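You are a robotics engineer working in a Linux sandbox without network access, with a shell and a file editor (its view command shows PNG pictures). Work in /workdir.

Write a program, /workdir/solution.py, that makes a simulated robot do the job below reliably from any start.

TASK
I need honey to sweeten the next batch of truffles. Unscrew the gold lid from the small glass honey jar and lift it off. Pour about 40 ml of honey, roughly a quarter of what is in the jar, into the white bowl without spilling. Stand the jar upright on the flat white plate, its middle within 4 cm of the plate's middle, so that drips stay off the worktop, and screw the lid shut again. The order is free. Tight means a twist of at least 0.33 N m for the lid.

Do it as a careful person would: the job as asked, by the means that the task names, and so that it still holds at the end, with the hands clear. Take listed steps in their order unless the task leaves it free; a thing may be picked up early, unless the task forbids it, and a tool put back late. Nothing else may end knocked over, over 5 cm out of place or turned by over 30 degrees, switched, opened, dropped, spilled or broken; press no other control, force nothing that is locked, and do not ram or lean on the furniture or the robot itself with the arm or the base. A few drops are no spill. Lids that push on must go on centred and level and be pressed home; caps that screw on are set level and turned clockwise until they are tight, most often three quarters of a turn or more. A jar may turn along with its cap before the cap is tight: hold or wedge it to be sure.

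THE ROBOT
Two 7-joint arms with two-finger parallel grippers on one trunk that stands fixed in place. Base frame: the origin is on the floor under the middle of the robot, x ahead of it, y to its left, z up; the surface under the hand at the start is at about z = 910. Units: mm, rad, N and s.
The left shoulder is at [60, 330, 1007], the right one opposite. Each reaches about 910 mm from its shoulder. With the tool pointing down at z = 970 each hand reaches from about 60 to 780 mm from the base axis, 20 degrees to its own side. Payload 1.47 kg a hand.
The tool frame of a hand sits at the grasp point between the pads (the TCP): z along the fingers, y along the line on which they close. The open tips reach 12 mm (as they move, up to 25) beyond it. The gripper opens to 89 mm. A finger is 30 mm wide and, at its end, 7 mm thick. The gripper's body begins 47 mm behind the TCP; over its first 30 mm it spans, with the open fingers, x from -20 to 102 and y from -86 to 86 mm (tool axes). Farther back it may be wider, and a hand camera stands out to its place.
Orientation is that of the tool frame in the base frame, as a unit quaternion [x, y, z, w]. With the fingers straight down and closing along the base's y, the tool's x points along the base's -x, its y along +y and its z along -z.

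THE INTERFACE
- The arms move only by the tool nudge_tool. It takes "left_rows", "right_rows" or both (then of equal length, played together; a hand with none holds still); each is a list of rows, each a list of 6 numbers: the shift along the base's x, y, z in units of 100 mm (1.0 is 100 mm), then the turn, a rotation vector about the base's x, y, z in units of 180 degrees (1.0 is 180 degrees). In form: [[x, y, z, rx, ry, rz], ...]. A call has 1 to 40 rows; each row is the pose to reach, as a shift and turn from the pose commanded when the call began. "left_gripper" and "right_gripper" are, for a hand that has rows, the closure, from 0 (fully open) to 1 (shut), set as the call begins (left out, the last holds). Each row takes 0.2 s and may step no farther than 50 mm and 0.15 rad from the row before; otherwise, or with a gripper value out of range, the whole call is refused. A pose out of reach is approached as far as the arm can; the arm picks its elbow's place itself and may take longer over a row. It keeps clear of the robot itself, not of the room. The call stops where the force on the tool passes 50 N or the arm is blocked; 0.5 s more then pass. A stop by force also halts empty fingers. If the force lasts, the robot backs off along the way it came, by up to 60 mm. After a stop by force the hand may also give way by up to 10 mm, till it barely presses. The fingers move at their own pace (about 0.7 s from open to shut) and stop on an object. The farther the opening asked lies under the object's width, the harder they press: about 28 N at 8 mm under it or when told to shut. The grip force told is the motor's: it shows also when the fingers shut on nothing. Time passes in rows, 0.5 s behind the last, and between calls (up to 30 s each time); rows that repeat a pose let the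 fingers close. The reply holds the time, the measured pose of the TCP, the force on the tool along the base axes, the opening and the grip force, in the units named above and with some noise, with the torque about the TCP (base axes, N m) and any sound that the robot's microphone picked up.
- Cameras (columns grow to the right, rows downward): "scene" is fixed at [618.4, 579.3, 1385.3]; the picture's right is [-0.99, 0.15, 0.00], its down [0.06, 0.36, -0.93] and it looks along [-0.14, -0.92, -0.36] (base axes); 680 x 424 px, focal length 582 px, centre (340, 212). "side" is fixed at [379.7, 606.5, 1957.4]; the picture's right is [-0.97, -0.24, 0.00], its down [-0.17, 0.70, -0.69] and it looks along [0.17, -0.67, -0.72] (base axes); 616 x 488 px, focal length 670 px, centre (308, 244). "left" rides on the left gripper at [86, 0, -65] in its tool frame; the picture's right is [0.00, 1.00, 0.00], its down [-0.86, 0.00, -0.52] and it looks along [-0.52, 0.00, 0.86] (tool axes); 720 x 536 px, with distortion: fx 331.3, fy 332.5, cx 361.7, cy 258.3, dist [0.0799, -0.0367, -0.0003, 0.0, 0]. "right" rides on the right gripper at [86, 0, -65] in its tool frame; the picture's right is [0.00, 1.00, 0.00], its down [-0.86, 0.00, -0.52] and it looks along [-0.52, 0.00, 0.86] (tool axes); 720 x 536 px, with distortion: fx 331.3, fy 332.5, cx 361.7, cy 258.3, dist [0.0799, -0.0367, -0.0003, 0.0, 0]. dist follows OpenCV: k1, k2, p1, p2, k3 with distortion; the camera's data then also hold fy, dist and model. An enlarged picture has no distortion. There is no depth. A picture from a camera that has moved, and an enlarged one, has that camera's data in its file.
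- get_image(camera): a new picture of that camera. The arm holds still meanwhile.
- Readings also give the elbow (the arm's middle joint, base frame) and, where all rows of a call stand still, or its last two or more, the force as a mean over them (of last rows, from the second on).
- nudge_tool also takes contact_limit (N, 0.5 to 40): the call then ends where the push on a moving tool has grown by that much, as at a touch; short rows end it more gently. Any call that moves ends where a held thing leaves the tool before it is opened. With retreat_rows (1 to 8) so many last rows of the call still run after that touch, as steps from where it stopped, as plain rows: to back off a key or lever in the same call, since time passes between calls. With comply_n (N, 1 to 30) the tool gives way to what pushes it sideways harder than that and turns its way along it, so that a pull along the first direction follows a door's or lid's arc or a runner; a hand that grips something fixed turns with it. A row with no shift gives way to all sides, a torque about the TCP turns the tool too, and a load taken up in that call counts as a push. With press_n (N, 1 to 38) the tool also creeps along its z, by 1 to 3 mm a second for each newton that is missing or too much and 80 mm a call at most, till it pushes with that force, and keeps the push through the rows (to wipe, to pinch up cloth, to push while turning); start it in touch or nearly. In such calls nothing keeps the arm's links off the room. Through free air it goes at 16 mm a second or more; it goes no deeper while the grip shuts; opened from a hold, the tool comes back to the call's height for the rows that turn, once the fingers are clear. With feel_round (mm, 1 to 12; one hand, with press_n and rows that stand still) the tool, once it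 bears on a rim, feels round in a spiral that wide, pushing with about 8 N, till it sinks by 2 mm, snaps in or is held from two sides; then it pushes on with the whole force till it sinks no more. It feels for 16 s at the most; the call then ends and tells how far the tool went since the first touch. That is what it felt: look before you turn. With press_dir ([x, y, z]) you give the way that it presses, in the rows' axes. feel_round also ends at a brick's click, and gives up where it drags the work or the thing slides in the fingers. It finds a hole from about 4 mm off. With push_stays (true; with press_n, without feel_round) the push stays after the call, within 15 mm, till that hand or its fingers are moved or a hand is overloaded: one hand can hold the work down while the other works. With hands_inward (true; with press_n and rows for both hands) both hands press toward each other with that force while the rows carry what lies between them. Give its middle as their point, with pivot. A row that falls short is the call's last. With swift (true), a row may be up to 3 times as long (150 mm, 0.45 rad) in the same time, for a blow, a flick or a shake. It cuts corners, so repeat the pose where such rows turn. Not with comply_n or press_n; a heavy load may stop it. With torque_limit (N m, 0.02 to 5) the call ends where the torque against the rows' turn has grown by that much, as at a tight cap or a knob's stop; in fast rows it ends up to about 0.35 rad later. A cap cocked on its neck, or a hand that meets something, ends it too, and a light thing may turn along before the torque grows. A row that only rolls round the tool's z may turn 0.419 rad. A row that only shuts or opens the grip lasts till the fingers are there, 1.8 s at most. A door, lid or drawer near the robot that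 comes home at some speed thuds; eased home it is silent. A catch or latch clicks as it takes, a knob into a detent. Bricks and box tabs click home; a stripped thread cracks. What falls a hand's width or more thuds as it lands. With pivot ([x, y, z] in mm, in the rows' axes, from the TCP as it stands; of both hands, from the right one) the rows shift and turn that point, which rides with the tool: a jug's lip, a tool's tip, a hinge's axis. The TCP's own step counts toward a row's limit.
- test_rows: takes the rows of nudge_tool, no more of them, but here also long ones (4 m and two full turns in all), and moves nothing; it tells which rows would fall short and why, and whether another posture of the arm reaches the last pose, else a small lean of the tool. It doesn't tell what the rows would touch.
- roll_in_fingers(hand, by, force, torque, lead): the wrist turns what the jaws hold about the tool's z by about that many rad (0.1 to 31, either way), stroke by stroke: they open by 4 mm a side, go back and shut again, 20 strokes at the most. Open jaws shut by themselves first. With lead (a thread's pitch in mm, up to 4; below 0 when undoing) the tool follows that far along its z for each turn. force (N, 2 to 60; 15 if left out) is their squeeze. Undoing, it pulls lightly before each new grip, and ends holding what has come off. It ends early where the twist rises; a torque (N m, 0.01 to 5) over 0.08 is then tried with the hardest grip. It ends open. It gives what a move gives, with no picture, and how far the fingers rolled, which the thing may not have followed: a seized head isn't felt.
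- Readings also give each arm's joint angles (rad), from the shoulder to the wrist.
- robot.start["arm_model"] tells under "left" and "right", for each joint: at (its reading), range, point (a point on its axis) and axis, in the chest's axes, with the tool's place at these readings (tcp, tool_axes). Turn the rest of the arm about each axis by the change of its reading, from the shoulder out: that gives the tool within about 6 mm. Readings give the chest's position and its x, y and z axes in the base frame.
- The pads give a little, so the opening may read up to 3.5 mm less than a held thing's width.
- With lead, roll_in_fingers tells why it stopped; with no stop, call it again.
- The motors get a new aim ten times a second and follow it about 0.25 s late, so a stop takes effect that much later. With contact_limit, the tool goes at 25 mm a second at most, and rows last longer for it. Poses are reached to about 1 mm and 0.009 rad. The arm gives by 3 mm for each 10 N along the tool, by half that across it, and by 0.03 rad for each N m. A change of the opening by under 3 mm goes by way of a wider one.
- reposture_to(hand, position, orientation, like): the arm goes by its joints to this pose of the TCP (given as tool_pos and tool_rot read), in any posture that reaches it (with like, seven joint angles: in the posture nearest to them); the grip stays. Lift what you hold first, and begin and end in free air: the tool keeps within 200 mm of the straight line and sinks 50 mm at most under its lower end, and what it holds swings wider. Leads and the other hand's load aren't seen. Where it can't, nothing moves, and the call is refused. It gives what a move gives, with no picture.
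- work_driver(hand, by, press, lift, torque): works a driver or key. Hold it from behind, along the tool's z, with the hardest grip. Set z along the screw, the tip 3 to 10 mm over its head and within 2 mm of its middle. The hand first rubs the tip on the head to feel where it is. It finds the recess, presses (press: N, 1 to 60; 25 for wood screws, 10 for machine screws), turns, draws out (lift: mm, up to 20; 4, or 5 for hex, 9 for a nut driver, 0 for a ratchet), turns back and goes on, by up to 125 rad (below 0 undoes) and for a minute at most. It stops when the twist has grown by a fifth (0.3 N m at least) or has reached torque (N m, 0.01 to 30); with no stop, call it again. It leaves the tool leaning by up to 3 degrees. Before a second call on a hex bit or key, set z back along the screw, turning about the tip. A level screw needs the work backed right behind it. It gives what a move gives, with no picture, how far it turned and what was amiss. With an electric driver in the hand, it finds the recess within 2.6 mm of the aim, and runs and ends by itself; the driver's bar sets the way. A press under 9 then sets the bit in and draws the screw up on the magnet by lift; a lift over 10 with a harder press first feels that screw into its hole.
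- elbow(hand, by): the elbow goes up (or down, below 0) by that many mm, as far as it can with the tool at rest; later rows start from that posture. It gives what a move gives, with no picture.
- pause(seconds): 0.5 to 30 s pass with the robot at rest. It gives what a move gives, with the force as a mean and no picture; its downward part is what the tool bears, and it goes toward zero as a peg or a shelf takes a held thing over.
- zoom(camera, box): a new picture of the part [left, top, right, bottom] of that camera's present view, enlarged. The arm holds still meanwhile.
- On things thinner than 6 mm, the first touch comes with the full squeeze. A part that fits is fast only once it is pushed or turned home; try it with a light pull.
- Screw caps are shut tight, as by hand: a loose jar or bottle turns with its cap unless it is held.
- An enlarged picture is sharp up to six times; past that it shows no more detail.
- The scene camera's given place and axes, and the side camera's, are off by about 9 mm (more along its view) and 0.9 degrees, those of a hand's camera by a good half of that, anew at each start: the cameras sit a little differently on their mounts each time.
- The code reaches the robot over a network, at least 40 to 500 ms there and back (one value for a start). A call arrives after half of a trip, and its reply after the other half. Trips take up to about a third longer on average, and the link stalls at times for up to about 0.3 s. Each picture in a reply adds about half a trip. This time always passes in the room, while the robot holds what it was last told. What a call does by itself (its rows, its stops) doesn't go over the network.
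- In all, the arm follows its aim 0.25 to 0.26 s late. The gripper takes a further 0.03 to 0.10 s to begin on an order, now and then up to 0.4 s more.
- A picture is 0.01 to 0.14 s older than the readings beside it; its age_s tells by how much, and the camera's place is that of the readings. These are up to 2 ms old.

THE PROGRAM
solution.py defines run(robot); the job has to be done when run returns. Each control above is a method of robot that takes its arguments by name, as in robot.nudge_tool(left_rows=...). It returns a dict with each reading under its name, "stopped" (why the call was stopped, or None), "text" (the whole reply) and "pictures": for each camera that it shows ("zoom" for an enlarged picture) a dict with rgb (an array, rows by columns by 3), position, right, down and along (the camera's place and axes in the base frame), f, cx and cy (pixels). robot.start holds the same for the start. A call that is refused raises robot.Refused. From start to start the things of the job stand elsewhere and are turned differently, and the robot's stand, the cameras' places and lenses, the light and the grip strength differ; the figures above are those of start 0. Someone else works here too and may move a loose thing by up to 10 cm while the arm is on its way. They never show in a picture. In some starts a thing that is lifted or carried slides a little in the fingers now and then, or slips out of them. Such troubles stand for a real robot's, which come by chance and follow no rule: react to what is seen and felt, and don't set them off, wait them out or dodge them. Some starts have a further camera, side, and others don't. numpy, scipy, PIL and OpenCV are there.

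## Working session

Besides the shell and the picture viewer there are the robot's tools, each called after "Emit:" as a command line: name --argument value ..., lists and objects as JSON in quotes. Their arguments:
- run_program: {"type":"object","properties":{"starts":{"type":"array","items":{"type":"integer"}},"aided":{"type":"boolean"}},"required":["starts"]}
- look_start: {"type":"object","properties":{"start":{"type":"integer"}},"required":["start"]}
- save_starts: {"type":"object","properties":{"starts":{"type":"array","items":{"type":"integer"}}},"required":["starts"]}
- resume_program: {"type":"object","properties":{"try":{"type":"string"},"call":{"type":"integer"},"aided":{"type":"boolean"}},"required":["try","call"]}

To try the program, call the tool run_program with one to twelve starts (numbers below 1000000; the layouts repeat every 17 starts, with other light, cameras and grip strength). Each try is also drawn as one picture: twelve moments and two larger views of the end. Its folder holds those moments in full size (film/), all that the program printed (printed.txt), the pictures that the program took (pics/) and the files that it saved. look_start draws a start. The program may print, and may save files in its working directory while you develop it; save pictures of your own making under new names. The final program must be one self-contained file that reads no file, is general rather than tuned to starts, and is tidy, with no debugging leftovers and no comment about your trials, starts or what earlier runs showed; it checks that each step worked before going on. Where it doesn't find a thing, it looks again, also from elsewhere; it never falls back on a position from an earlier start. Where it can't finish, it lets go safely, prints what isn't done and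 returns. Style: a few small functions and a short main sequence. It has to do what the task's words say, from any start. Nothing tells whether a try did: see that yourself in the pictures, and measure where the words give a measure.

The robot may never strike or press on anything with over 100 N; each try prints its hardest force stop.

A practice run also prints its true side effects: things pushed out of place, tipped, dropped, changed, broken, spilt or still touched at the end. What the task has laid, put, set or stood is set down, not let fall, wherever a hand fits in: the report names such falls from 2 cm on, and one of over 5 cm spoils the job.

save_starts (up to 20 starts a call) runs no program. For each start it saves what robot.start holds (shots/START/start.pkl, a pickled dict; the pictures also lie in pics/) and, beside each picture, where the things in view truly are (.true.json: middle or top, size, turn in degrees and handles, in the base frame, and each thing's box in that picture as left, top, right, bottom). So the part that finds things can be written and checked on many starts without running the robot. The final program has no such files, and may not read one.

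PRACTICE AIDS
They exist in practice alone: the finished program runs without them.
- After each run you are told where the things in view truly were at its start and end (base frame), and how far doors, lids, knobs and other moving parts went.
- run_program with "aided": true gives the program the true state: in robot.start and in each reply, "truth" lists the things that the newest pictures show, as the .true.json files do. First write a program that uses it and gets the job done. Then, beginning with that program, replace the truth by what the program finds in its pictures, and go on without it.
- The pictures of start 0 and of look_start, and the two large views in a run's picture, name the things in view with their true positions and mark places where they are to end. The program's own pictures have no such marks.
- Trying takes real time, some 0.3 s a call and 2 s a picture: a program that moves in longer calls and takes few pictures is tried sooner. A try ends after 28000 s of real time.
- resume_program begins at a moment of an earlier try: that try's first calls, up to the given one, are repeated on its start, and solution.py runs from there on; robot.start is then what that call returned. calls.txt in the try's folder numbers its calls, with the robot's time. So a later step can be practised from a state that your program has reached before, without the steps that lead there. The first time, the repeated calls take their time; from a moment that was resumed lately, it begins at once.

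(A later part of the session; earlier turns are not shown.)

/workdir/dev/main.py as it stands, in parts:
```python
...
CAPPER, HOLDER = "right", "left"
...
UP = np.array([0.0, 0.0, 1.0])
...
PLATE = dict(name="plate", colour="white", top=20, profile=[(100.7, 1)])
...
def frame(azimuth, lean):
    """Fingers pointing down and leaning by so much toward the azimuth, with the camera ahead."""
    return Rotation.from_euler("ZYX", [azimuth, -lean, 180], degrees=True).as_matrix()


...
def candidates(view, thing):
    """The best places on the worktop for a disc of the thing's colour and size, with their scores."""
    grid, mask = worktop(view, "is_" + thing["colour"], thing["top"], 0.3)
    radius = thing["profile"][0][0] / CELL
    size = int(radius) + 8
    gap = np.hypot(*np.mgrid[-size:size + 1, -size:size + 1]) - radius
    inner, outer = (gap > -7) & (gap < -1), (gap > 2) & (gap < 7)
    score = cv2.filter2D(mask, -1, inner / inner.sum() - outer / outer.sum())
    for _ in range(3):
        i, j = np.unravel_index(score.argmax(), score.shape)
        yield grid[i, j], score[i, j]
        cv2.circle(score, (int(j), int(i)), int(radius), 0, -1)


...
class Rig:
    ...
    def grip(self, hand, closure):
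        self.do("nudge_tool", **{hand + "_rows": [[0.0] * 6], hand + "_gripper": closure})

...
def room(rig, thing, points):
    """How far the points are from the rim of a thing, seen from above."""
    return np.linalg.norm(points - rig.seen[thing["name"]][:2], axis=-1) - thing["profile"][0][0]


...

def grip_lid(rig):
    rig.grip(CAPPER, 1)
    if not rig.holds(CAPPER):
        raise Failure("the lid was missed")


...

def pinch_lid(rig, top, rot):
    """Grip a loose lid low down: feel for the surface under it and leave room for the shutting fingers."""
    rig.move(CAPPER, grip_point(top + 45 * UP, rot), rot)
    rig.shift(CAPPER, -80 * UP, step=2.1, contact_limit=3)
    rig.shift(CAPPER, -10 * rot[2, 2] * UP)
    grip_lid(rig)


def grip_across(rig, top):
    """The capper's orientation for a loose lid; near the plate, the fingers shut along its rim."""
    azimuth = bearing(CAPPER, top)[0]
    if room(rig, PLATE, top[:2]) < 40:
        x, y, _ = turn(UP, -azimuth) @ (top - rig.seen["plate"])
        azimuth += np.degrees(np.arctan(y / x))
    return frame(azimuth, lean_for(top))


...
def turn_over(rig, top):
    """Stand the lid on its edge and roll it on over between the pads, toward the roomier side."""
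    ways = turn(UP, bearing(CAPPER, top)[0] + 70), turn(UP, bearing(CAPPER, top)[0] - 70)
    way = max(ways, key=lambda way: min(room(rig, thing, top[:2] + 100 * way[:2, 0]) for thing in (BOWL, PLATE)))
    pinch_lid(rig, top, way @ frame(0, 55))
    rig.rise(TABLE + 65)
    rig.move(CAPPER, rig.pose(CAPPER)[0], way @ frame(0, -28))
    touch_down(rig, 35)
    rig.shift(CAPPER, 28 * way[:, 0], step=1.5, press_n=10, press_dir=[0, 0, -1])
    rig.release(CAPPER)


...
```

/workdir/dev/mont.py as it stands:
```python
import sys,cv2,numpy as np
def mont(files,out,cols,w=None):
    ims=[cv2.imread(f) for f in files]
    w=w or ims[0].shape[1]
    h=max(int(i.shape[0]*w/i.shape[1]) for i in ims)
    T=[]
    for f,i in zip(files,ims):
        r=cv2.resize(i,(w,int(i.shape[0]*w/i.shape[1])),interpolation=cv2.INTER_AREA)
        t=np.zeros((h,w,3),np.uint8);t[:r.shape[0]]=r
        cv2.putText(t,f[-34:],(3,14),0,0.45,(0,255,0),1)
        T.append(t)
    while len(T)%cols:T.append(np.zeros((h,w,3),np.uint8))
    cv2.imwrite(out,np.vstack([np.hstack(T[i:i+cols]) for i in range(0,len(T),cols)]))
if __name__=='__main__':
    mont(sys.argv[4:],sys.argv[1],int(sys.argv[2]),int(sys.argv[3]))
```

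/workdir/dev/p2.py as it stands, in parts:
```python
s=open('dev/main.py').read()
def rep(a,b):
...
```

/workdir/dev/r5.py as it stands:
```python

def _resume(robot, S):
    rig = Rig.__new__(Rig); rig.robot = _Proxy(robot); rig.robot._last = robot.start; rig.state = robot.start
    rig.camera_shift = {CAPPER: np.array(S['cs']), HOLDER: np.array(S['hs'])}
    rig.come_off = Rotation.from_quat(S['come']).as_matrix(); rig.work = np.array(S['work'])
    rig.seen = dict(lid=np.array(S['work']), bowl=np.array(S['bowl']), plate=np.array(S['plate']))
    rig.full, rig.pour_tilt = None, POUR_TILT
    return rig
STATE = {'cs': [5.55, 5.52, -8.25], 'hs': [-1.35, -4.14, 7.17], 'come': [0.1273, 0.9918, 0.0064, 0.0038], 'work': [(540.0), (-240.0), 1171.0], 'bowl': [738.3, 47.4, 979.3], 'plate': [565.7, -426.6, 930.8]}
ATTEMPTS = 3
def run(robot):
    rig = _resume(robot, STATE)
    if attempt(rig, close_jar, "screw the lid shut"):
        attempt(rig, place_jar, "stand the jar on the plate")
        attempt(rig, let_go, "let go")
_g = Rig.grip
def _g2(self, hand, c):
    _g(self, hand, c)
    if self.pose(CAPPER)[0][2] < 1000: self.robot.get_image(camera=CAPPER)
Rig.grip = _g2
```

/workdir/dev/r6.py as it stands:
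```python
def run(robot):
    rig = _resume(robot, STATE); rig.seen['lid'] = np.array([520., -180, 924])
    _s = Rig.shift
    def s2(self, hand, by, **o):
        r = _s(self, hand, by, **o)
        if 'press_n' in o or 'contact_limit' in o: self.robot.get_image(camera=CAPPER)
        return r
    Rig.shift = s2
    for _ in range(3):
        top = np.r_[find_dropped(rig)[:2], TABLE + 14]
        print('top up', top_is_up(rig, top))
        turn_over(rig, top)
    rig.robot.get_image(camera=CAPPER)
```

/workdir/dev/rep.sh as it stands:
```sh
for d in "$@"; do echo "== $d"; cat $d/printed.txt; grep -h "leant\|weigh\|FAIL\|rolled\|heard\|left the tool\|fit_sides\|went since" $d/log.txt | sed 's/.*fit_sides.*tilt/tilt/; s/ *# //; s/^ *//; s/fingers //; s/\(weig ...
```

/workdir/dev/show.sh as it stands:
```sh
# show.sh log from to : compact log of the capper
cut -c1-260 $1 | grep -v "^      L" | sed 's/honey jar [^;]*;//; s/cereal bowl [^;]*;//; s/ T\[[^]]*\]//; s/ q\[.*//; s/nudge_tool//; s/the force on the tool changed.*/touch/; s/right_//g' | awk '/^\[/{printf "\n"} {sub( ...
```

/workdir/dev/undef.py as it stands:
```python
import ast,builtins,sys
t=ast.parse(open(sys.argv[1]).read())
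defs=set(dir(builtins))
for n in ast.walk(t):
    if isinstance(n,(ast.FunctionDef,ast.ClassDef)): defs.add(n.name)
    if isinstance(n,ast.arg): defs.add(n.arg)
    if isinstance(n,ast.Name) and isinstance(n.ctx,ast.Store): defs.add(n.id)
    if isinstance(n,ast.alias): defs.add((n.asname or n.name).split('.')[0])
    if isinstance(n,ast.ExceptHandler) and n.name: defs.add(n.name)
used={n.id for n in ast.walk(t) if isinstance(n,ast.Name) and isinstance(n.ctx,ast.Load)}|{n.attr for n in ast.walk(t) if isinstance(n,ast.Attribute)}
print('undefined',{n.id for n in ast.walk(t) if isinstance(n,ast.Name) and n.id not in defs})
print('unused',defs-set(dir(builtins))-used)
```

Emit:
resume_program --try "031_start105" --call 83 --aided true

```text
start 105: the program ran to its end; ended at 493 s after 115 calls; force stops 0; side effects: honey jar is still touched; picture: runs/036_start105/film.png
truly, at the start (base frame, mm): honey jar middle [544.0, -209.0, 958.0], turned 44.0 degrees; cereal bowl middle [738.0, 45.0, 944.0], turned -6.0 degrees; side plate top [564.0, -429.0, 916.0], turned 6.0 degrees; lid middle [544.0, -209.0, 1002.0], turned 44.0 degrees; food processor dial middle [148.0, -529.0, 981.0], turned to 0.0 degrees (shut 0.0, open 60.0); spark button middle [485.0, 299.0, 920.0], slid to -0.0 (shut 0.0, open 3.0); small burner cap middle [615.0, 294.0, 938.0], turned -90.0 degrees; front right hob knob middle [487.0, 363.0, 927.0], turned to 0.0 degrees (shut 0.0, open 160.0)
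truly, at the end (base frame, mm): honey jar middle [520.0, 152.0, 1151.0], turned 39.0 degrees; cereal bowl middle [738.0, 45.0, 944.0], turned -6.0 degrees; side plate top [564.0, -429.0, 916.0], turned 6.0 degrees; lid middle [514.0, -287.0, 917.0], turned 58.0 degrees; side plate middle [564.0, -429.0, 920.0], turned 6.0 degrees; small burner cap middle [615.0, 294.0, 938.0], turned -90.0 degrees; spark button middle [485.0, 299.0, 920.0], slid to -0.0 (shut 0.0, open 3.0); front right hob knob middle [487.0, 363.0, 927.0], turned to 0.0 degrees (shut 0.0, open 160.0); pan support middle [715.0, 302.0, 934.0], turned -90.0 degrees; back right hob knob middle [487.0, 419.0, 927.0], turned to 0.0 degrees (shut 0.0, open 160.0); large burner cap middle [815.0, 294.0, 938.0], turned -90.0 degrees; back left hob knob middle [487.0, 475.0, 927.0], turned to 0.0 degrees (shut 0.0, open 160.0); orange middle [780.0, 418.0, 1007.0], turned 30.0 degrees; orange middle [738.0, 477.0, 1004.0], turned -44.0 degrees; oven timer dial middle [406.0, 345.0, 781.0], turned to 0.0 degrees (shut 0.0, open 270.0); bunch of spotted bananas middle [873.0, -489.0, 1072.0], turned -108.0 degrees
truly, parts that move: food processor dial turns from 0 (shut) to 60 (open) degrees: 0 at the start, 0 to 0 on the way, 0 at the end; spark button slides from 0 (shut) to 3 (open) mm: -0 at the start, -0 to -0 on the way, -0 at the end; front right hob knob turns from 0 (shut) to 160 (open) degrees: 0 at the start, 0 to 0 on the way, 0 at the end; back right hob knob turns from 0 (shut) to 160 (open) degrees: 0 at the start, 0 to 0 on the way, 0 at the end; back left hob knob turns from 0 (shut) to 160 (open) degrees: 0 at the start, 0 to 0 on the way, 0 at the end; oven timer dial turns from 0 (shut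) to 270 (open) degrees: 0 at the start, 0 to 0 on the way, 0 at the end; front left hob knob turns from 0 (shut) to 160 (open) degrees: 0 at the start, 0 to 0 on the way, 0 at the end; fridge door turns from 0 (shut) to 95 (open) degrees: 0 at the start, 0 to 0 on the way, 0 at the end
[82] retry close_jar: the lid could not be turned over
[98] retry close_jar: the lid was missed
[115] retry close_jar: the lid was missed
Not done: screw the lid shut (the lid was missed)
```

```bash
cd /workdir; bash dev/show.sh runs/036_start105/log.txt 28 115 | cut -c1-170 | sed 's/tNone get_image {.camera.: .right.}//' | grep -v "gripper': 0\|'rows': 3}" | head -75; python dev/mont.py dev/m.png 4 360 $(ls runs/036_start105/v*.png | sed -n 7,26p)
```

```text
[28]    lid [521.0, -178.0, 917.0] tilt 180 yaw 46.0;
[30] t307.1  {'rows': 11} R p[520.3, -182.9, 974.8] F[0.0, -1.1, 0.3] w89.0 g0.0
[31] t312.8  {'rows': 39, 'contact_limit': 3} R p[520.9, -182.8, 929.5] F[-0.5, -0.8, 0.9] w89.0 g0.1 stopped in row 24 (right hand): touch
[32] t314.1  {'rows': 1} R p[519.9, -182.6, 934.9] F[-1.1, 0.2, 0.5] w89.0 g0.0
[33] t316.1  {'rows': 1, 'gripper': 1} R p[520.3, -182.7, 934.8] F[0.07, -0.17, -0.15] w59.1 g27.8
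[34]    lid [520.0, -178.0, 917.0] tilt 180 yaw 46.0; # pinch_lid None
[36] t321.4  {'rows': 11} R p[521.1, -181.9, 976.7] F[0.0, -0.6, -0.2] w59.1 g27.7
[37] t324.6  {'rows': 12, 'contact_limit': 4} R p[520.3, -182.0, 946.6] F[0.0, -0.3, -0.3] w59.1 g28.0 stopped in row 12 (right hand): touch
[38] t329.2  {'rows': 19, 'press_n': 10, 'press_dir': [0, 0, -1]} R p[523.1, -157.3, 945.3] F[0.4, -5.9, 9.4] w59.1 g27.9
[40]    lid [519.0, -212.0, 917.0] tilt 180 yaw 41.0;
[42] t337.0  {'rows': 11} R p[446.7, -202.0, 1175.7] F[-1.0, 0.9, 0.9] w88.8 g0.0
[43]    lid [519.0, -212.0, 917.0] tilt 180 yaw 41.0; # fit_round lid [ 519.6 -208.   942.4] match 0.97 # fit_round lid [ 518.4 -210.1 
[44] t340.2  {'rows': 7, 'gripper': 1} R p[517.9, -205.6, 969.8] F[0.2, -1.1, 0.1] w0.0 g22.5
[45] t343.9  {'rows': 14, 'contact_limit': 3} R p[520.0, -209.1, 940.9] F[-0.4, -0.4, 1.0] w0.0 g22.7
[46] t345.0  {'rows': 1} R p[519.7, -209.8, 970.2] F[-0.4, -0.4, -0.4] w0.0 g22.7
[48]    lid [519.0, -212.0, 917.0] tilt 180 yaw 41.0;
[50] t352.2  {'rows': 11} R p[518.8, -214.9, 978.4] F[-0.1, -0.4, 0.2] w88.7 g0.0
[51] t353.6  {'rows': 1} R p[519.1, -217.1, 973.3] F[-0.7, -0.8, -0.1] w88.7 g0.1
[52] t359.3  {'rows': 39, 'contact_limit': 3} R p[517.4, -217.5, 929.5] F[0.1, 0.2, 1.4] w88.7 g0.0 stopped in row 24 (right hand): touch
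[53] t360.4  {'rows': 1} R p[518.5, -217.9, 934.8] F[0.4, 0.0, 0.7] w88.7 g0.1
[54] t362.5  {'rows': 1, 'gripper': 1} R p[518.5, -217.4, 934.8] F[0.06, 0.0, 0.19] w59.5 g28.2
[55]    lid [519.0, -211.0, 917.0] tilt 180 yaw 41.0; # pinch_lid None
[57] t367.9  {'rows': 11} R p[518.2, -217.3, 975.0] F[-0.9, 0.0, -0.4] w59.5 g27.8
[58] t371.0  {'rows': 12, 'contact_limit': 4} R p[518.0, -217.0, 948.2] F[0.5, 0.4, 0.4] w59.5 g27.5 stopped in row 11 (right hand): touch
[59] t375.7  {'rows': 19, 'press_n': 10, 'press_dir': [0, 0, -1]} R p[520.4, -194.1, 947.8] F[-0.3, -6.3, 8.5] w59.5 g28.4
[61]    lid [522.0, -248.0, 917.0] tilt 180 yaw 48.0;
[63] t383.8  {'rows': 11} R p[447.7, -228.3, 1178.6] F[-0.4, 0.3, 0.1] w88.9 g0.0
[64]    lid [522.0, -248.0, 917.0] tilt 180 yaw 48.0; # fit_round lid [ 522.3 -244.4  940.9] match 0.96 # fit_round lid [ 522.5 -244.5 
[65] t387.8  {'rows': 7, 'gripper': 1} R p[521.2, -246.1, 968.7] F[-0.1, -0.6, 0.0] w0.1 g20.6
[66] t391.5  {'rows': 14, 'contact_limit': 3} R p[522.5, -242.1, 940.3] F[-1.1, 0.3, -0.5] w0.1 g21.1
[67] t393.4  {'rows': 1} R p[523.4, -239.8, 972.5] F[-0.4, 0.5, 0.4] w0.1 g20.7
[69]    lid [522.0, -248.0, 917.0] tilt 180 yaw 48.0;
[71] t400.6  {'rows': 11} R p[520.7, -255.2, 973.5] F[-0.2, 0.0, -0.6] w89.2 g0.2
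[72] t406.2  {'rows': 39, 'contact_limit': 3} R p[520.0, -254.7, 929.4] F[-0.7, -0.1, 1.3] w89.2 g0.1 stopped in row 24 (right hand): touch
[73] t407.3  {'rows': 1} R p[520.7, -255.0, 935.2] F[-0.1, -0.5, -0.2] w89.2 g0.1
[74] t409.4  {'rows': 1, 'gripper': 1} R p[521.0, -255.3, 935.9] F[0.02, -0.11, 0.16] w59.3 g27.4
[75]    lid [522.0, -248.0, 917.0] tilt 180 yaw 48.0; # pinch_lid None
[77] t414.7  {'rows': 11} R p[520.8, -254.6, 975.0] F[0.1, -0.7, -0.1] w59.3 g27.8
[78] t417.8  {'rows': 12, 'contact_limit': 4} R p[520.8, -254.1, 949.6] F[-1.1, 0.8, 1.7] w59.3 g27.8 stopped in row 11 (right hand): touch
[79] t422.6  {'rows': 19, 'press_n': 10, 'press_dir': [0, 0, -1]} R p[526.6, -228.5, 948.8] F[0.7, -4.4, 9.1] w58.8 g27.5
[81]    lid [514.0, -287.0, 917.0] tilt 180 yaw 58.0;
[85] t432.2  {'rows': 9} R p[540.6, -238.8, 1239.9] F[0.3, 0.6, -0.5] w88.8 g0.0
[86] t436.3  {'left_rows': 16} R p[540.9, -238.4, 1240.6] F[0.3, 0.4, -0.2] w88.8 g0.0
[87] tNone get_image {'camera': 'left'}   lid [514.0, -287.0, 917.0] tilt 180 yaw 58.0; # fit_round jar [ 538.5 -239.1 1174.7] match 0.63 # fit_sides [ 538.2 -238.4 1115.
[88] t438.4  {'left_rows': 1} R p[540.9, -238.5, 1240.6] F[0.2, -0.4, -0.2] w88.8 g0.1
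[89] tNone get_image {'camera': 'left'}   lid [514.0, -287.0, 917.0] tilt 180 yaw 58.0; # fit_round jar [ 539.6 -237.1 1173.5] match 0.66 # fit_sides [ 539.5 -237.1 1114.
[90]    lid [514.0, -287.0, 917.0] tilt 180 yaw 58.0; # fit_round lid [ 570.  -233.7 1159. ] match 0.17
[91] t443.6  {'left_rows': 12} R p[540.9, -238.6, 1240.6] F[-0.7, -0.9, 0.4] w88.8 g0.1
[92] t445.4  {'rows': 4} R p[446.9, -258.1, 1177.6] F[0.8, 0.7, -0.1] w88.8 g0.1
[93]    lid [514.0, -287.0, 917.0] tilt 180 yaw 58.0; # fit_round lid [ 515.5 -283.7  941.3] match 0.97 # fit_round lid [ 515.5 -283.8 
[94] t449.2  {'rows': 6} R p[516.9, -284.5, 990.4] F[-0.4, 0.1, -0.6] w88.8 g0.0
[95] t455.3  {'rows': 39, 'contact_limit': 3} R p[515.9, -284.0, 941.7] F[-1.0, 0.1, -0.4] w88.8 g0.0 stopped in row 26 (right hand): touch
[96] t456.5  {'rows': 1} R p[516.0, -285.6, 951.5] F[-0.4, 0.0, 0.2] w88.8 g0.0
[97] t458.3  {'rows': 1, 'gripper': 1} R p[516.3, -285.3, 951.9] F[0.19, 0.25, -0.05] w0.0 g22.4
[98]    lid [514.0, -287.0, 917.0] tilt 180 yaw 58.0; # pinch_lid FAILURE the lid was missed # fetch_lid FAILURE the lid was missed # r
[100]    lid [514.0, -287.0, 917.0] tilt 180 yaw 58.0;
[102] t465.3  {'rows': 7} R p[540.4, -239.5, 1240.4] F[0.7, -0.6, -0.8] w88.8 g0.2
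[103] t469.5  {'left_rows': 16} R p[540.5, -239.4, 1240.4] F[-0.8, 0.5, -0.6] w88.8 g0.1
[104] tNone get_image {'camera': 'left'}   lid [514.0, -287.0, 917.0] tilt 180 yaw 58.0; # fit_round jar [ 538.7 -238.3 1172.8] match 0.66 # fit_sides [ 538.5 -237.5 1113
[105] t471.5  {'left_rows': 1} R p[540.5, -239.6, 1240.4] F[0.5, -0.5, 1.0] w88.8 g0.0
[106] tNone get_image {'camera': 'left'}   lid [514.0, -287.0, 917.0] tilt 180 yaw 58.0; # fit_round jar [ 539.4 -238.  1174.3] match 0.76 # fit_sides [ 539.3 -238.1 1114
[107]    lid [514.0, -287.0, 917.0] tilt 180 yaw 58.0; # fit_round lid [ 569.6 -234.1 1158.3] match 0.17
[108] t476.6  {'left_rows': 12} R p[540.5, -239.6, 1240.4] F[-0.4, 0.4, -0.9] w88.8 g0.1
[109] t479.1  {'rows': 4} R p[448.4, -288.8, 1179.5] F[0.4, -0.4, 0.5] w88.8 g0.2
[110]    lid [514.0, -287.0, 917.0] tilt 180 yaw 58.0; # fit_round lid [ 515.7 -285.   942.2] match 0.97 # fit_round lid [ 516.  -285.3
[111] t482.8  {'rows': 6} R p[513.8, -284.7, 990.5] F[0.0, 0.1, 0.8] w88.8 g0.0
[112] t489.1  {'rows': 39, 'contact_limit': 3} R p[514.1, -285.0, 941.2] F[-0.4, 0.4, 0.7] w88.8 g0.5 stopped in row 27 (right hand): touch
[113] t490.2  {'rows': 1} R p[514.8, -285.1, 951.0] F[-0.3, 0.2, -0.6] w88.8 g0.1
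[114] t492.0  {'rows': 1, 'gripper': 1} R p[515.2, -285.0, 951.0] F[-0.01, -0.2, -0.12] w0.1 g19.5
[115]    lid [514.0, -287.0, 917.0] tilt 180 yaw 58.0; # pinch_lid FAILURE the lid was missed # fetch_lid FAILURE the lid was missed # 
```

View /workdir/dev/m.png

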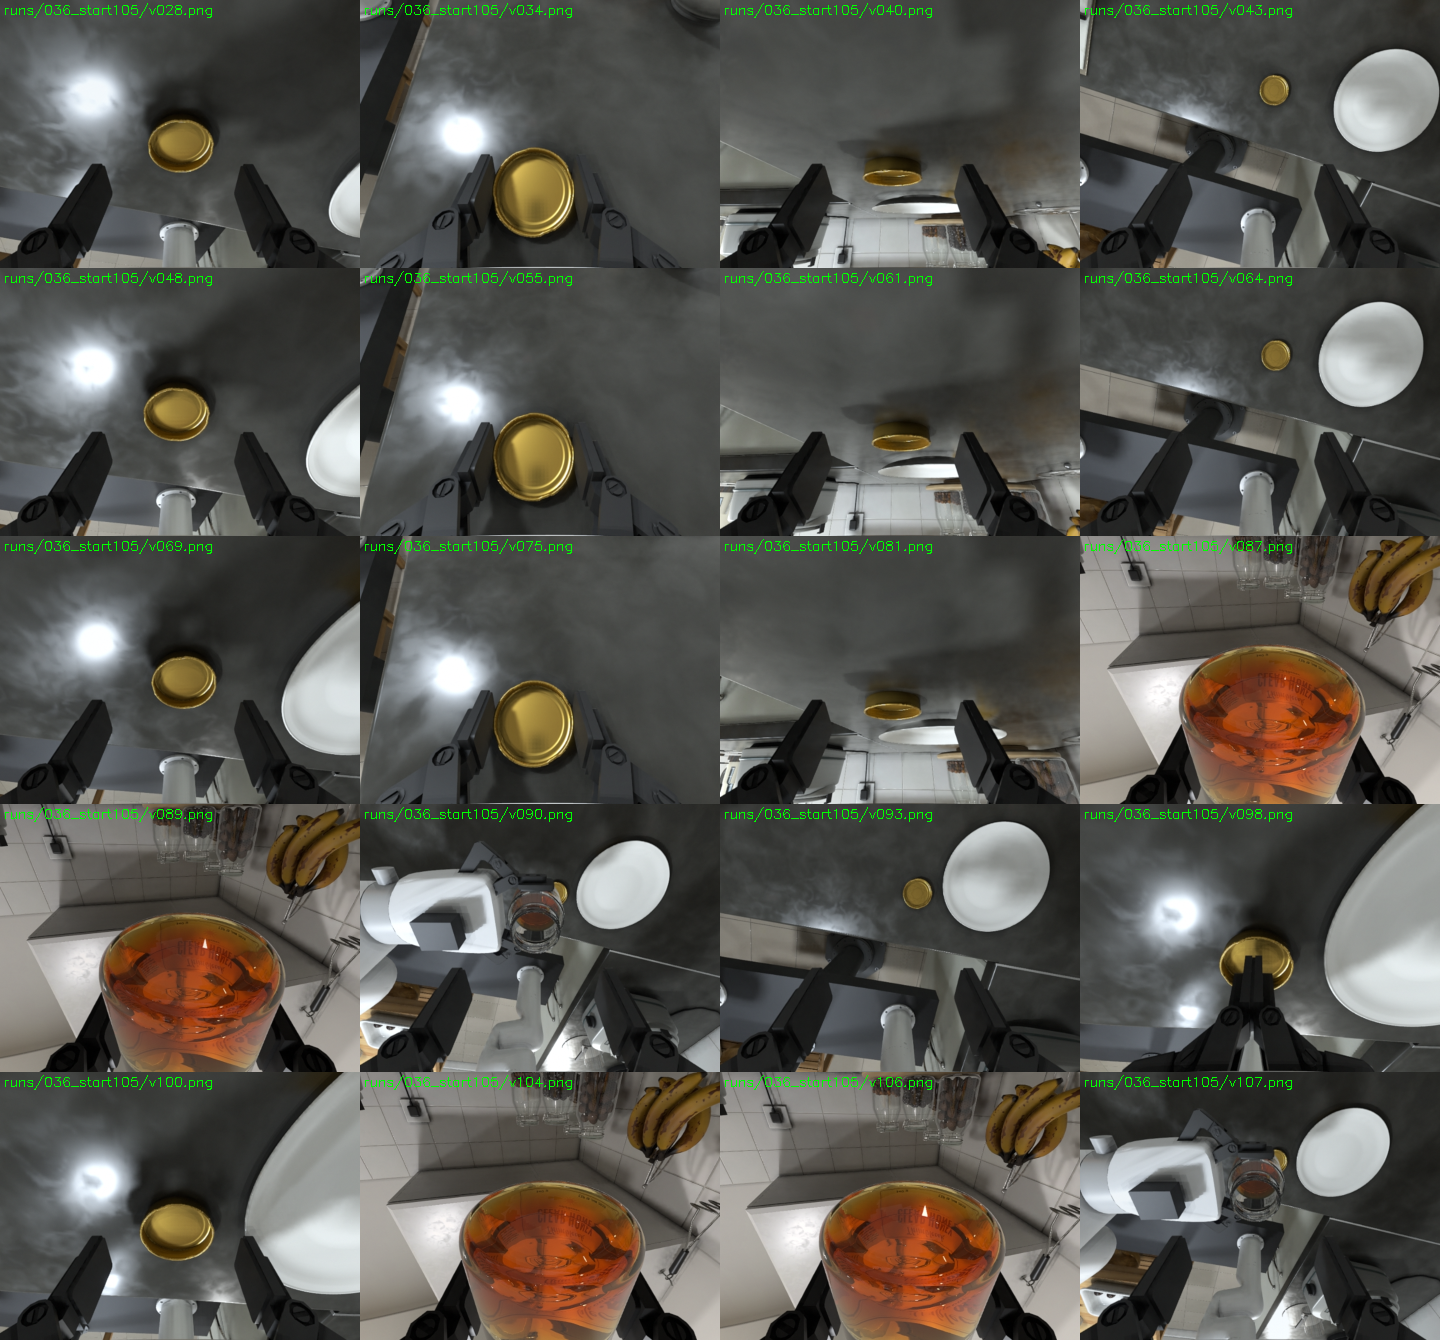

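```bash
cd /workdir; python - <<'EOF'
s=open('dev/main.py').read()
def rep(a,b):
    global s
    assert s.count(a)==1,(s.count(a),a)
    s=s.replace(a,b)
rep('''def grip_lid(rig):
    rig.grip(CAPPER, 1)
''','''def grip_lid(rig, closure=1):
    rig.grip(CAPPER, closure)
''')
rep('def pinch_lid(rig, top, rot):','def pinch_lid(rig, top, rot, closure=1):')
rep('''* UP)
    grip_lid(rig)
''','''* UP)
    grip_lid(rig, closure)
''')
rep('pinch_lid(rig, top, way @ frame(0, 55))','pinch_lid(rig, top, way @ frame(0, 55), 0.37)')
rep('press_n=10, press_dir','press_n=12, press_dir')
rep('if room(rig, PLATE, top[:2]) < 40:','if room(rig, PLATE, top[:2]) < 70:')
open('dev/main.py','w').write(s)
EOF
sed -i 's/range(3)/range(4)/' dev/r6.py; python dev/undef.py dev/main.py; cat dev/main.py dev/dbg.py dev/r5.py dev/r6.py > solution.py
```

```text
undefined set()
unused {'__init__', 'run', '_'}
```

Emit:
resume_program --try "034_start105" --call 104 --aided true

```text
start 105: the program crashed; ended at 318 s after 14 calls; force stops 0; side effects: honey jar is still touched; honey jar/cap is still touched; picture: runs/037_start105/film.png
truly, at the start (base frame, mm): honey jar middle [544.0, -209.0, 958.0], turned 44.0 degrees; cereal bowl middle [738.0, 45.0, 944.0], turned -6.0 degrees; side plate top [564.0, -429.0, 916.0], turned 6.0 degrees; lid middle [544.0, -209.0, 1002.0], turned 44.0 degrees; food processor dial middle [148.0, -529.0, 981.0], turned to 0.0 degrees (shut 0.0, open 60.0); spark button middle [485.0, 299.0, 920.0], slid to -0.0 (shut 0.0, open 3.0); small burner cap middle [615.0, 294.0, 938.0], turned -90.0 degrees; front right hob knob middle [487.0, 363.0, 927.0], turned to 0.0 degrees (shut 0.0, open 160.0)
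truly, at the end (base frame, mm): honey jar middle [520.0, 152.0, 1151.0], turned 42.0 degrees; cereal bowl middle [738.0, 45.0, 944.0], turned -6.0 degrees; side plate top [564.0, -429.0, 916.0], turned 6.0 degrees; lid middle [520.0, -178.0, 917.0], turned 46.0 degrees; side plate middle [564.0, -429.0, 920.0], turned 6.0 degrees; spark button middle [485.0, 299.0, 920.0], slid to -0.0 (shut 0.0, open 3.0); front right hob knob middle [487.0, 363.0, 927.0], turned to 0.0 degrees (shut 0.0, open 160.0); pan support middle [715.0, 302.0, 934.0], turned -90.0 degrees; back right hob knob middle [487.0, 419.0, 927.0], turned to 0.0 degrees (shut 0.0, open 160.0); large burner cap middle [815.0, 294.0, 938.0], turned -90.0 degrees; back left hob knob middle [487.0, 475.0, 927.0], turned to 0.0 degrees (shut 0.0, open 160.0); orange middle [780.0, 418.0, 1007.0], turned 30.0 degrees; oven timer dial middle [406.0, 345.0, 781.0], turned to 0.0 degrees (shut 0.0, open 270.0); fridge door middle [433.0, -102.0, 509.0], turned to 0.0 degrees (shut 0.0, open 95.0); front left hob knob middle [487.0, 531.0, 927.0], turned to 0.0 degrees (shut 0.0, open 160.0); green apple middle [791.0, 496.0, 1050.0], turned -65.0 degrees
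truly, parts that move: food processor dial turns from 0 (shut) to 60 (open) degrees: 0 at the start, 0 to 0 on the way, 0 at the end; spark button slides from 0 (shut) to 3 (open) mm: -0 at the start, -0 to -0 on the way, -0 at the end; front right hob knob turns from 0 (shut) to 160 (open) degrees: 0 at the start, 0 to 0 on the way, 0 at the end; back right hob knob turns from 0 (shut) to 160 (open) degrees: 0 at the start, 0 to 0 on the way, 0 at the end; back left hob knob turns from 0 (shut) to 160 (open) degrees: 0 at the start, 0 to 0 on the way, 0 at the end; oven timer dial turns from 0 (shut) to 270 (open) degrees: 0 at the start, 0 to 0 on the way, 0 at the end; front left hob knob turns from 0 (shut) to 160 (open) degrees: 0 at the start, 0 to 0 on the way, 0 at the end; fridge door turns from 0 (shut) to 95 (open) degrees: 0 at the start, 0 to 0 on the way, 0 at the end
top up False
Traceback (most recent call last):
  File "solution.py", line 902, in run
    turn_over(rig, top)
    ~~~~~~~~~^^^^^^^^^^
  File "solution.py", line 851, in g
    try: r = f(*a, **k)
             ~^^^^^^^^^
  File "solution.py", line 599, in turn_over
    pinch_lid(rig, top, way @ frame(0, 55), 0.37)
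    ~~~~~~~~~^^^^^^^^^^^^^^^^^^^^^^^^^^^^^^^^^^^^
  File "solution.py", line 851, in g
    try: r = f(*a, **k)
             ~^^^^^^^^^
  File "solution.py", line 574, in pinch_lid
    grip_lid(rig, closure)
    ~~~~~~~~^^^^^^^^^^^^^^
  File "solution.py", line 460, in grip_lid
    raise Failure("the lid was missed")
<run_path>.Failure: the lid was missed
```

```bash
cd /workdir; bash dev/show.sh runs/037_start105/log.txt 9 15 | cut -c1-170; grep -h -A2 "gripper': 0.362" runs/0*/log.txt | grep " R p" | cut -c1-120 | head; for d in runs/029*; do grep -h -A2 "right_gripper': 1" $d/log.txt | grep " R p" | head -1 | sed 's/.* w/w/; s/ q.*//'; done | tr '\n' ';'
```

```text
[9] t307.6  {'rows': 11} R p[520.4, -182.6, 974.3] F[0.4, 0.0, -0.6] w88.9 g0.0
[10] t313.6  {'rows': 39, 'contact_limit': 3} R p[520.8, -183.0, 929.1] F[-0.3, 0.5, 0.6] w88.9 g0.1 stopped in row 25 (right hand): touch
[11] tNone get_image {'camera': 'right'}   lid [522.0, -178.0, 917.0] tilt 180 yaw 46.0;
[12] t315.4  {'rows': 1} R p[519.8, -182.5, 934.8] F[0.2, 1.1, 0.1] w88.9 g0.1
[13] t316.9  {'rows': 1, 'gripper': 0.37} R p[520.1, -182.5, 934.7] F[-0.19, -0.02, -0.09] w59.4 g7.2
[14] tNone get_image {'camera': 'right'}   lid [520.0, -178.0, 917.0] tilt 180 yaw 46.0; # pinch_lid FAILURE the lid was missed # turn_over FAILURE the lid was missed
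      R p[497.2, -356.3, 954.4] F[-0.08, -0.18, 0.25] T[-0.04, 0.0, 0.05] w58.8 g4.2 q[-0.1 -0.1  0.1  2.2  0.   1.1  1.
w58.7 g27.6;w58.6 g27.5;w59.1 g28.1;w59.2 g27.9;w58.9 g28.0;w59.0 g27.9;w58.8 g28.0;w58.4 g27.3;w58.4 g27.8;w59.3 g27.7;w58.4 g28.0;w59.3 g27.5;
```

```bash
cd /workdir; sed -i 's/frame(0, 55), 0.37)/frame(0, 55), 0.385)/' dev/main.py; cat dev/main.py dev/dbg.py dev/r5.py dev/r6.py > solution.py
```

```text
(no output)
```

Emit:
resume_program --try "034_start105" --call 104 --aided true

```text
start 105: the program ran to its end; ended at 483 s after 94 calls; force stops 0; side effects: honey jar is still touched; picture: runs/038_start105/film.png
truly, at the start (base frame, mm): honey jar middle [544.0, -209.0, 958.0], turned 44.0 degrees; cereal bowl middle [738.0, 45.0, 944.0], turned -6.0 degrees; side plate top [564.0, -429.0, 916.0], turned 6.0 degrees; lid middle [544.0, -209.0, 1002.0], turned 44.0 degrees; food processor dial middle [148.0, -529.0, 981.0], turned to 0.0 degrees (shut 0.0, open 60.0); spark button middle [485.0, 299.0, 920.0], slid to -0.0 (shut 0.0, open 3.0); small burner cap middle [615.0, 294.0, 938.0], turned -90.0 degrees; front right hob knob middle [487.0, 363.0, 927.0], turned to 0.0 degrees (shut 0.0, open 160.0)
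truly, at the end (base frame, mm): honey jar middle [519.0, 152.0, 1150.0], turned 36.0 degrees; cereal bowl middle [738.0, 45.0, 944.0], turned -6.0 degrees; side plate top [564.0, -429.0, 916.0], turned 6.0 degrees; lid middle [524.0, -130.0, 917.0], turned 42.0 degrees; spark button middle [485.0, 299.0, 920.0], slid to -0.0 (shut 0.0, open 3.0); front right hob knob middle [487.0, 363.0, 927.0], turned to 0.0 degrees (shut 0.0, open 160.0); pan support middle [715.0, 302.0, 934.0], turned -90.0 degrees; back right hob knob middle [487.0, 419.0, 927.0], turned to 0.0 degrees (shut 0.0, open 160.0); side plate middle [564.0, -429.0, 920.0], turned 6.0 degrees; large burner cap middle [815.0, 294.0, 938.0], turned -90.0 degrees; back left hob knob middle [487.0, 475.0, 927.0], turned to 0.0 degrees (shut 0.0, open 160.0); orange middle [780.0, 418.0, 1007.0], turned 30.0 degrees; oven timer dial middle [406.0, 345.0, 781.0], turned to 0.0 degrees (shut 0.0, open 270.0); front left hob knob middle [487.0, 531.0, 927.0], turned to 0.0 degrees (shut 0.0, open 160.0); green apple middle [791.0, 496.0, 1050.0], turned -65.0 degrees
truly, parts that move: food processor dial turns from 0 (shut) to 60 (open) degrees: 0 at the start, 0 to 0 on the way, 0 at the end; spark button slides from 0 (shut) to 3 (open) mm: -0 at the start, -0 to -0 on the way, -0 at the end; front right hob knob turns from 0 (shut) to 160 (open) degrees: 0 at the start, 0 to 0 on the way, 0 at the end; back right hob knob turns from 0 (shut) to 160 (open) degrees: 0 at the start, 0 to 0 on the way, 0 at the end; back left hob knob turns from 0 (shut) to 160 (open) degrees: 0 at the start, 0 to 0 on the way, 0 at the end; oven timer dial turns from 0 (shut) to 270 (open) degrees: 0 at the start, 0 to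 0 on the way, 0 at the end; front left hob knob turns from 0 (shut) to 160 (open) degrees: 0 at the start, 0 to 0 on the way, 0 at the end; fridge door turns from 0 (shut) to 95 (open) degrees: 0 at the start, 0 to 0 on the way, 0 at the end
top up False
top up True
top up False
top up True
```

```bash
cd /workdir; bash dev/show.sh runs/038_start105/log.txt 9 115 | cut -c1-150 | sed 's/tNone get_image {.camera.: .right.}//' | grep -A1 "0.385\|press_n\|contact_limit': 4" | grep -v "^--"
```

```text
[13] t318.2  {'rows': 1, 'gripper': 0.385} R p[520.8, -182.3, 934.8] F[0.07, -0.16, 0.03] w59.1 g14.1
[14]    lid [521.0, -178.0, 917.0] tilt 180 yaw 46.0; # pinch_lid None
[17] t327.6  {'rows': 12, 'contact_limit': 4} R p[521.8, -183.0, 946.5] F[-0.5, -0.6, 0.9] w59.1 g13.4 stopped in row 11 (right hand): touch
[18]    lid [521.0, -200.0, 940.0] tilt 97 yaw 5.0;
[19] t333.2  {'rows': 19, 'press_n': 12, 'press_dir': [0, 0, -1]} R p[523.3, -158.2, 935.8] F[-2.3, -6.3, 13.5] w59.1 g13.5
[20]    lid [523.0, -174.0, 936.0] tilt 46 yaw -40.0;
[37] t368.2  {'rows': 1, 'gripper': 0.385} R p[525.6, -167.4, 934.8] F[0.27, -0.05, 0.57] w59.1 g13.7
[38]    lid [525.0, -159.0, 918.0] tilt 1 yaw -47.0; # pinch_lid None
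[41] t376.7  {'rows': 12, 'contact_limit': 4} R p[523.4, -166.7, 950.5] F[0.5, 0.1, 1.2] w59.1 g13.8 stopped in row 11 (right hand): touch
[42]    lid [523.0, -183.0, 940.0] tilt 83 yaw -7.0;
[43] t382.1  {'rows': 19, 'press_n': 12, 'press_dir': [0, 0, -1]} R p[525.4, -138.5, 936.0] F[2.1, 1.7, 6.4] w59.1 g12.0
[44]    lid [526.0, -153.0, 933.0] tilt 144 yaw 36.0;
[60] t414.6  {'rows': 1, 'gripper': 0.385} R p[523.7, -155.8, 936.0] F[0.04, -0.29, -0.04] w58.5 g11.1
[61]    lid [524.0, -146.0, 917.0] tilt 179 yaw 42.0; # pinch_lid None
[64] t423.6  {'rows': 12, 'contact_limit': 4} R p[523.8, -154.7, 951.9] F[0.9, 0.6, 0.2] w58.5 g11.5 stopped in row 10 (right hand): touch
[65]    lid [524.0, -172.0, 940.0] tilt 97 yaw 8.0;
[66] t429.1  {'rows': 19, 'press_n': 12, 'press_dir': [0, 0, -1]} R p[523.2, -127.2, 936.0] F[-0.9, -2.6, 11.8] w58.5 g9.6
[67]    lid [524.0, -142.0, 934.0] tilt 39 yaw -30.0;
[83] t463.1  {'rows': 1, 'gripper': 0.385} R p[524.0, -151.1, 935.0] F[0.26, -0.13, 0.01] w58.7 g10.7
[84]    lid [524.0, -145.0, 917.0] tilt 0 yaw -37.0; # pinch_lid None
[87] t471.9  {'rows': 12, 'contact_limit': 4} R p[524.0, -152.1, 948.4] F[0.2, -0.1, -1.0] w58.7 g11.1 stopped in row 12 (right hand): touch
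[88]    lid [525.0, -168.0, 941.0] tilt 89 yaw 0.0;
[89] t477.4  {'rows': 19, 'press_n': 12, 'press_dir': [0, 0, -1]} R p[524.1, -126.9, 935.9] F[-0.5, -6.7, 11.6] w58.7 g10.9
[90]    lid [524.0, -142.0, 935.0] tilt 136 yaw 32.0;
```

```bash
cd /workdir; sed -i 's/frame(0, 55), 0.385)/frame(0, 55), 0.39)/; s/touch_down(rig, 35)/touch_down(rig, 40)/' dev/main.py; cat dev/main.py dev/dbg.py dev/r5.py > solution.py
```

```text
(no output)
```

Emit:
resume_program --try "031_start105" --call 83 --aided true

```text
start 105: the program ran to its end; ended at 476 s after 99 calls; force stops 0; side effects: none; picture: runs/039_start105/film.png
truly, at the start (base frame, mm): honey jar middle [544.0, -209.0, 958.0], turned 44.0 degrees; cereal bowl middle [738.0, 45.0, 944.0], turned -6.0 degrees; side plate top [564.0, -429.0, 916.0], turned 6.0 degrees; lid middle [544.0, -209.0, 1002.0], turned 44.0 degrees; food processor dial middle [148.0, -529.0, 981.0], turned to 0.0 degrees (shut 0.0, open 60.0); spark button middle [485.0, 299.0, 920.0], slid to -0.0 (shut 0.0, open 3.0); small burner cap middle [615.0, 294.0, 938.0], turned -90.0 degrees; front right hob knob middle [487.0, 363.0, 927.0], turned to 0.0 degrees (shut 0.0, open 160.0)
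truly, at the end (base frame, mm): honey jar middle [568.0, -427.0, 964.0], turned 7.0 degrees; cereal bowl middle [738.0, 45.0, 944.0], turned -6.0 degrees; side plate top [564.0, -429.0, 916.0], turned 6.0 degrees; lid middle [568.0, -427.0, 1009.0], turned 154.0 degrees; small burner cap middle [615.0, 294.0, 938.0], turned -90.0 degrees; spark button middle [485.0, 299.0, 920.0], slid to -0.0 (shut 0.0, open 3.0); front right hob knob middle [487.0, 363.0, 927.0], turned to 0.0 degrees (shut 0.0, open 160.0); pan support middle [715.0, 302.0, 934.0], turned -90.0 degrees; side plate middle [564.0, -429.0, 920.0], turned 6.0 degrees; back right hob knob middle [487.0, 419.0, 927.0], turned to 0.0 degrees (shut 0.0, open 160.0); large burner cap middle [815.0, 294.0, 938.0], turned -90.0 degrees; back left hob knob middle [487.0, 475.0, 927.0], turned to 0.0 degrees (shut 0.0, open 160.0); orange middle [780.0, 418.0, 1007.0], turned 30.0 degrees; food processor dial middle [148.0, -529.0, 981.0], turned to 0.0 degrees (shut 0.0, open 60.0); orange middle [738.0, 477.0, 1004.0], turned -44.0 degrees; oven timer dial middle [406.0, 345.0, 781.0], turned to 0.0 degrees (shut 0.0, open 270.0)
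truly, parts that move: food processor dial turns from 0 (shut) to 60 (open) degrees: 0 at the start, 0 to 0 on the way, 0 at the end; spark button slides from 0 (shut) to 3 (open) mm: -0 at the start, -0 to -0 on the way, -0 at the end; front right hob knob turns from 0 (shut) to 160 (open) degrees: 0 at the start, 0 to 0 on the way, 0 at the end; back right hob knob turns from 0 (shut) to 160 (open) degrees: 0 at the start, 0 to 0 on the way, 0 at the end; back left hob knob turns from 0 (shut) to 160 (open) degrees: 0 at the start, 0 to 0 on the way, 0 at the end; oven timer dial turns from 0 (shut) to 270 (open) degrees: 0 at the start, 0 to 0 on the way, 0 at the end; front left hob knob turns from 0 (shut) to 160 (open) degrees: 0 at the start, 0 to 0 on the way, 0 at the end; fridge door turns from 0 (shut) to 95 (open) degrees: 0 at the start, 0 to 0 on the way, 0 at the end
```

```bash
cd /workdir; bash dev/show.sh runs/039_start105/log.txt 48 130 | cut -c1-230 | sed 's/tNone get_image {.camera.: //' | head -50; bash dev/rep.sh runs/039_start105
```

```text
[48] t349.8  {'rows': 1, 'gripper': 0} R p[521.3, -162.3, 978.1] F[-0.16, -0.23, -0.03] w88.9 g0.0
[49] 'right'}   lid [519.0, -161.0, 917.0] tilt 0 yaw -46.0;
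[50] t352.0  {'rows': 3} R p[519.1, -160.4, 1052.2] F[-1.1, 0.7, -0.5] w88.9 g0.1 # top_is_up True
[51] t353.5  {'rows': 3} R p[519.3, -159.5, 973.2] F[0.4, -0.2, 0.0] w88.9 g0.1
[52] t359.7  {'rows': 39, 'contact_limit': 3} R p[520.3, -161.7, 922.2] F[0.3, 0.0, 0.7] w88.9 g0.4 stopped in row 27 (right hand): touch
[53] t361.0  {'rows': 1} R p[523.1, -162.0, 932.3] F[0.0, 0.7, 0.3] w88.9 g0.0
[54] t363.0  {'rows': 1, 'gripper': 1} R p[523.3, -161.8, 932.1] F[0.03, -0.04, 0.14] w59.7 g27.7
[55] 'right'}   lid [520.0, -163.0, 917.0] tilt 0 yaw -46.0; # pinch_lid None
[56] t367.8  {'rows': 16} R p[521.7, -159.8, 1170.7] F[0.6, 0.4, -0.5] w59.7 g28.1 # fetch_lid None # regain_lid None
[57] t372.6  {'rows': 19} R p[539.3, -239.6, 1239.7] F[-1.1, -0.6, -0.7] w59.7 g27.1
[58] t376.8  {'left_rows': 16} R p[539.3, -239.6, 1239.9] F[-0.7, 0.7, -0.5] w59.7 g28.0
[59] 'left'}   lid [543.0, -241.0, 1225.0] tilt 1 yaw 99.0; # fit_round jar [ 539.1 -238.8 1173.3] match 0.63 # fit_sides [ 538.8 -238.  1114.6] tilt -1.6 # jar_mouth (array([ 538.4, -236.5, 1173.3]), np
[60] t379.5  {'left_rows': 1} R p[539.3, -239.7, 1239.9] F[-0.4, -0.6, -0.7] w59.7 g27.5
[61] 'left'}   lid [543.0, -240.0, 1225.0] tilt 1 yaw 99.0; # fit_round jar [ 538.4 -238.9 1172.6] match 0.66 # fit_sides [ 538.2 -238.8 1113.1] tilt 0.0 # jar_mouth (array([ 538.2, -238.8, 1172.6]), np.
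[62] 'right'}   lid [543.0, -240.0, 1225.0] tilt 1 yaw 99.0; # fit_round lid [ 543.1 -239.5 1231.8] match 0.83
[63] t383.0  {'rows': 3} R p[533.6, -240.2, 1201.2] F[0.0, 0.2, -1.1] w59.7 g28.1
[64] 'right'}   lid [537.0, -241.0, 1186.0] tilt 1 yaw 99.0; # fit_round lid [ 537.  -239.5 1193.2] match 0.76
[65] t385.0  {'rows': 1} R p[534.7, -240.4, 1189.1] F[0.1, 0.3, -0.1] w59.7 g28.2
[66] t386.1  {'rows': 1} R p[535.5, -239.8, 1189.9] F[-0.2, 0.2, -0.3] w59.7 g28.6
[67] t387.2  {'rows': 1} R p[535.8, -239.3, 1189.5] F[0.8, 1.6, -0.4] w59.7 g28.2
[68] t388.4  {'rows': 1} R p[534.6, -237.3, 1190.5] F[0.1, -1.0, 0.2] w59.7 g27.9
[69] t391.3  {'rows': 13, 'contact_limit': 3} R p[535.1, -238.8, 1175.2] F[1.9, -1.2, 0.0] w59.2 g27.8 stopped in row 10 (right hand): touch
[70] 'right'}   lid [538.0, -239.0, 1160.0] tilt 1 yaw 98.0; # fit_round lid [ 538.8 -238.4 1166.6] match 0.82
[71] 'left'}   lid [539.0, -239.0, 1160.0] tilt 1 yaw 98.0; # fit_round jar [ 538.  -237.5 1171.3] match 0.78 # fit_sides [ 537.9 -237.8 1112. ] tilt 0.9 # jar_mouth (array([ 538.1, -238.6, 1171.3]), np.
[72] t410.2 roll_in_fingers {'hand': 'right', 'by': 12, 'force': 28, 'torque': 0.6, 'lead': 3} R p[538.3, -238.7, 1174.0] F[-0.04, 0.26, 0.21] w73.6 g0.1 fingers rolled: 4.573 strokes: 3 stopped: the twist at the wrist rose to the
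[73] t411.6  {'rows': 1, 'gripper': 0.12} R p[538.3, -238.7, 1174.0] F[-0.13, -0.47, -0.04] w78.4 g0.0
[74] 'right'}   lid [539.0, -240.0, 1157.0] tilt 1 yaw -174.0; # fit_round lid [ 538.9 -238.5 1163.7] match 0.81
[75] t415.2  {'rows': 9} R p[539.0, -238.9, 1166.6] F[0.0, -0.1, 0.0] w78.4 g0.1
[76] t427.4 roll_in_fingers {'hand': 'right', 'by': 12, 'force': 28, 'torque': 0.6, 'lead': 3} R p[539.4, -239.4, 1167.2] F[-0.04, -0.06, 0.18] w73.6 g0.1 fingers rolled: 0.017 strokes: 2 stopped: the twist at the wrist rose to th
[77] t429.2  {'rows': 1, 'gripper': 1} R p[539.5, -239.4, 1167.3] F[0.12, 0.07, 0.07] w58.9 g27.8
[78] t431.3  {'rows': 9, 'contact_limit': 4} R p[539.1, -239.8, 1168.8] F[0.1, 0.0, -1.4] w58.9 g28.0 stopped in row 6 (right hand): touch
[79] t432.5  {'rows': 1} R p[539.3, -239.6, 1167.8] F[0.8, -1.0, 1.0] w58.9 g28.0 # grips_fast True # tighten True # STEP close_jar done
[80] t433.9  {'rows': 1, 'gripper': 0.12} R p[539.2, -239.6, 1167.1] F[-0.01, 0.0, 0.4] w77.5 g0.1
[81] 'right'}   lid [539.0, -240.0, 1159.0] tilt 0 yaw -180.0; # fit_round lid [ 538.5 -239.3 1165. ] match 0.61
[82] t436.1  {'rows': 2} R p[537.5, -238.7, 1170.2] F[-0.4, 0.0, -0.8] w77.5 g0.1
[83] t437.2  {'rows': 1} R p[536.9, -240.1, 1167.8] F[0.2, 0.4, -0.7] w77.5 g0.1
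[84] t439.0  {'rows': 1, 'gripper': 1} R p[537.0, -240.2, 1168.2] F[-0.23, 0.0, 0.1] w59.5 g28.1
[85] t440.5  {'left_rows': 1, 'left_gripper': 0} R p[537.0, -240.3, 1166.8] F[-0.09, 0.08, 0.05] w59.5 g27.9
[86] t442.0  {'left_rows': 3} R p[537.0, -240.4, 1166.9] F[0.8, 0.4, 0.1] w59.5 g27.8
[87] t445.0  {'left_rows': 10} R p[537.0, -240.5, 1166.9] F[-0.3, -0.4, 0.3] w59.5 g27.8
[88] t451.0  {'rows': 8, 'contact_limit': 8} R p[536.7, -240.8, 1059.0] F[-0.2, 0.1, -0.9] w59.5 g28.3
[89] t459.5  {'rows': 13, 'contact_limit': 4} R p[565.9, -425.2, 1059.0] F[-0.2, 0.3, -0.1] w59.5 g28.3 # carry None
[90] 'right'}   lid [568.0, -426.0, 1049.0] tilt 0 yaw 154.0; # fit_round plate [ 564.7 -427.6  930.2] match 0.71
[91] t464.6  {'rows': 32, 'contact_limit': 4} R p[566.5, -426.6, 1018.3] F[-0.2, -0.2, 0.8] w59.5 g27.5 stopped in row 17 (right hand): touch
[92] t466.8  {'rows': 1, 'gripper': 0} R p[566.5, -426.5, 1017.4] F[0.09, -0.16, -0.2] w88.6 g0.1
[93] t468.3  {'rows': 3} R p[555.0, -424.1, 1092.2] F[0.9, 0.1, -0.3] w88.6 g0.1
[94] t470.2  {'rows': 4} R p[474.5, -409.6, 1172.9] F[-1.0, 0.4, -0.3] w88.6 g0.0
[95] 'right'}   lid [568.0, -427.0, 1009.0] tilt 0 yaw 154.0; # fit_round lid [ 570.  -425.7 1010.4] match 0.75 # fit_round lid [ 573.6 -425.3  997.6] match 0.72 # fit_round lid [ 551. -407. 1009.] match
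[96] t472.2  {'rows': 1} R p[474.2, -408.0, 1168.9] F[-1.0, 0.2, -0.6] w88.6 g0.0
[97] 'right'}   lid [568.0, -427.0, 1009.0] tilt 0 yaw 154.0; # fit_round plate [ 565.4 -426.7  930.3] match 1.00 # fit_round plate [ 263.9 -404.5  930.4] match 0.00 # fit_round plate [ 502.2 -306.7  931
== runs/039_start105
tilt -0.7|tilt -1.6|tilt 0.0|tilt 0.9|rolled: 4.573|rolled: 0.017|
```

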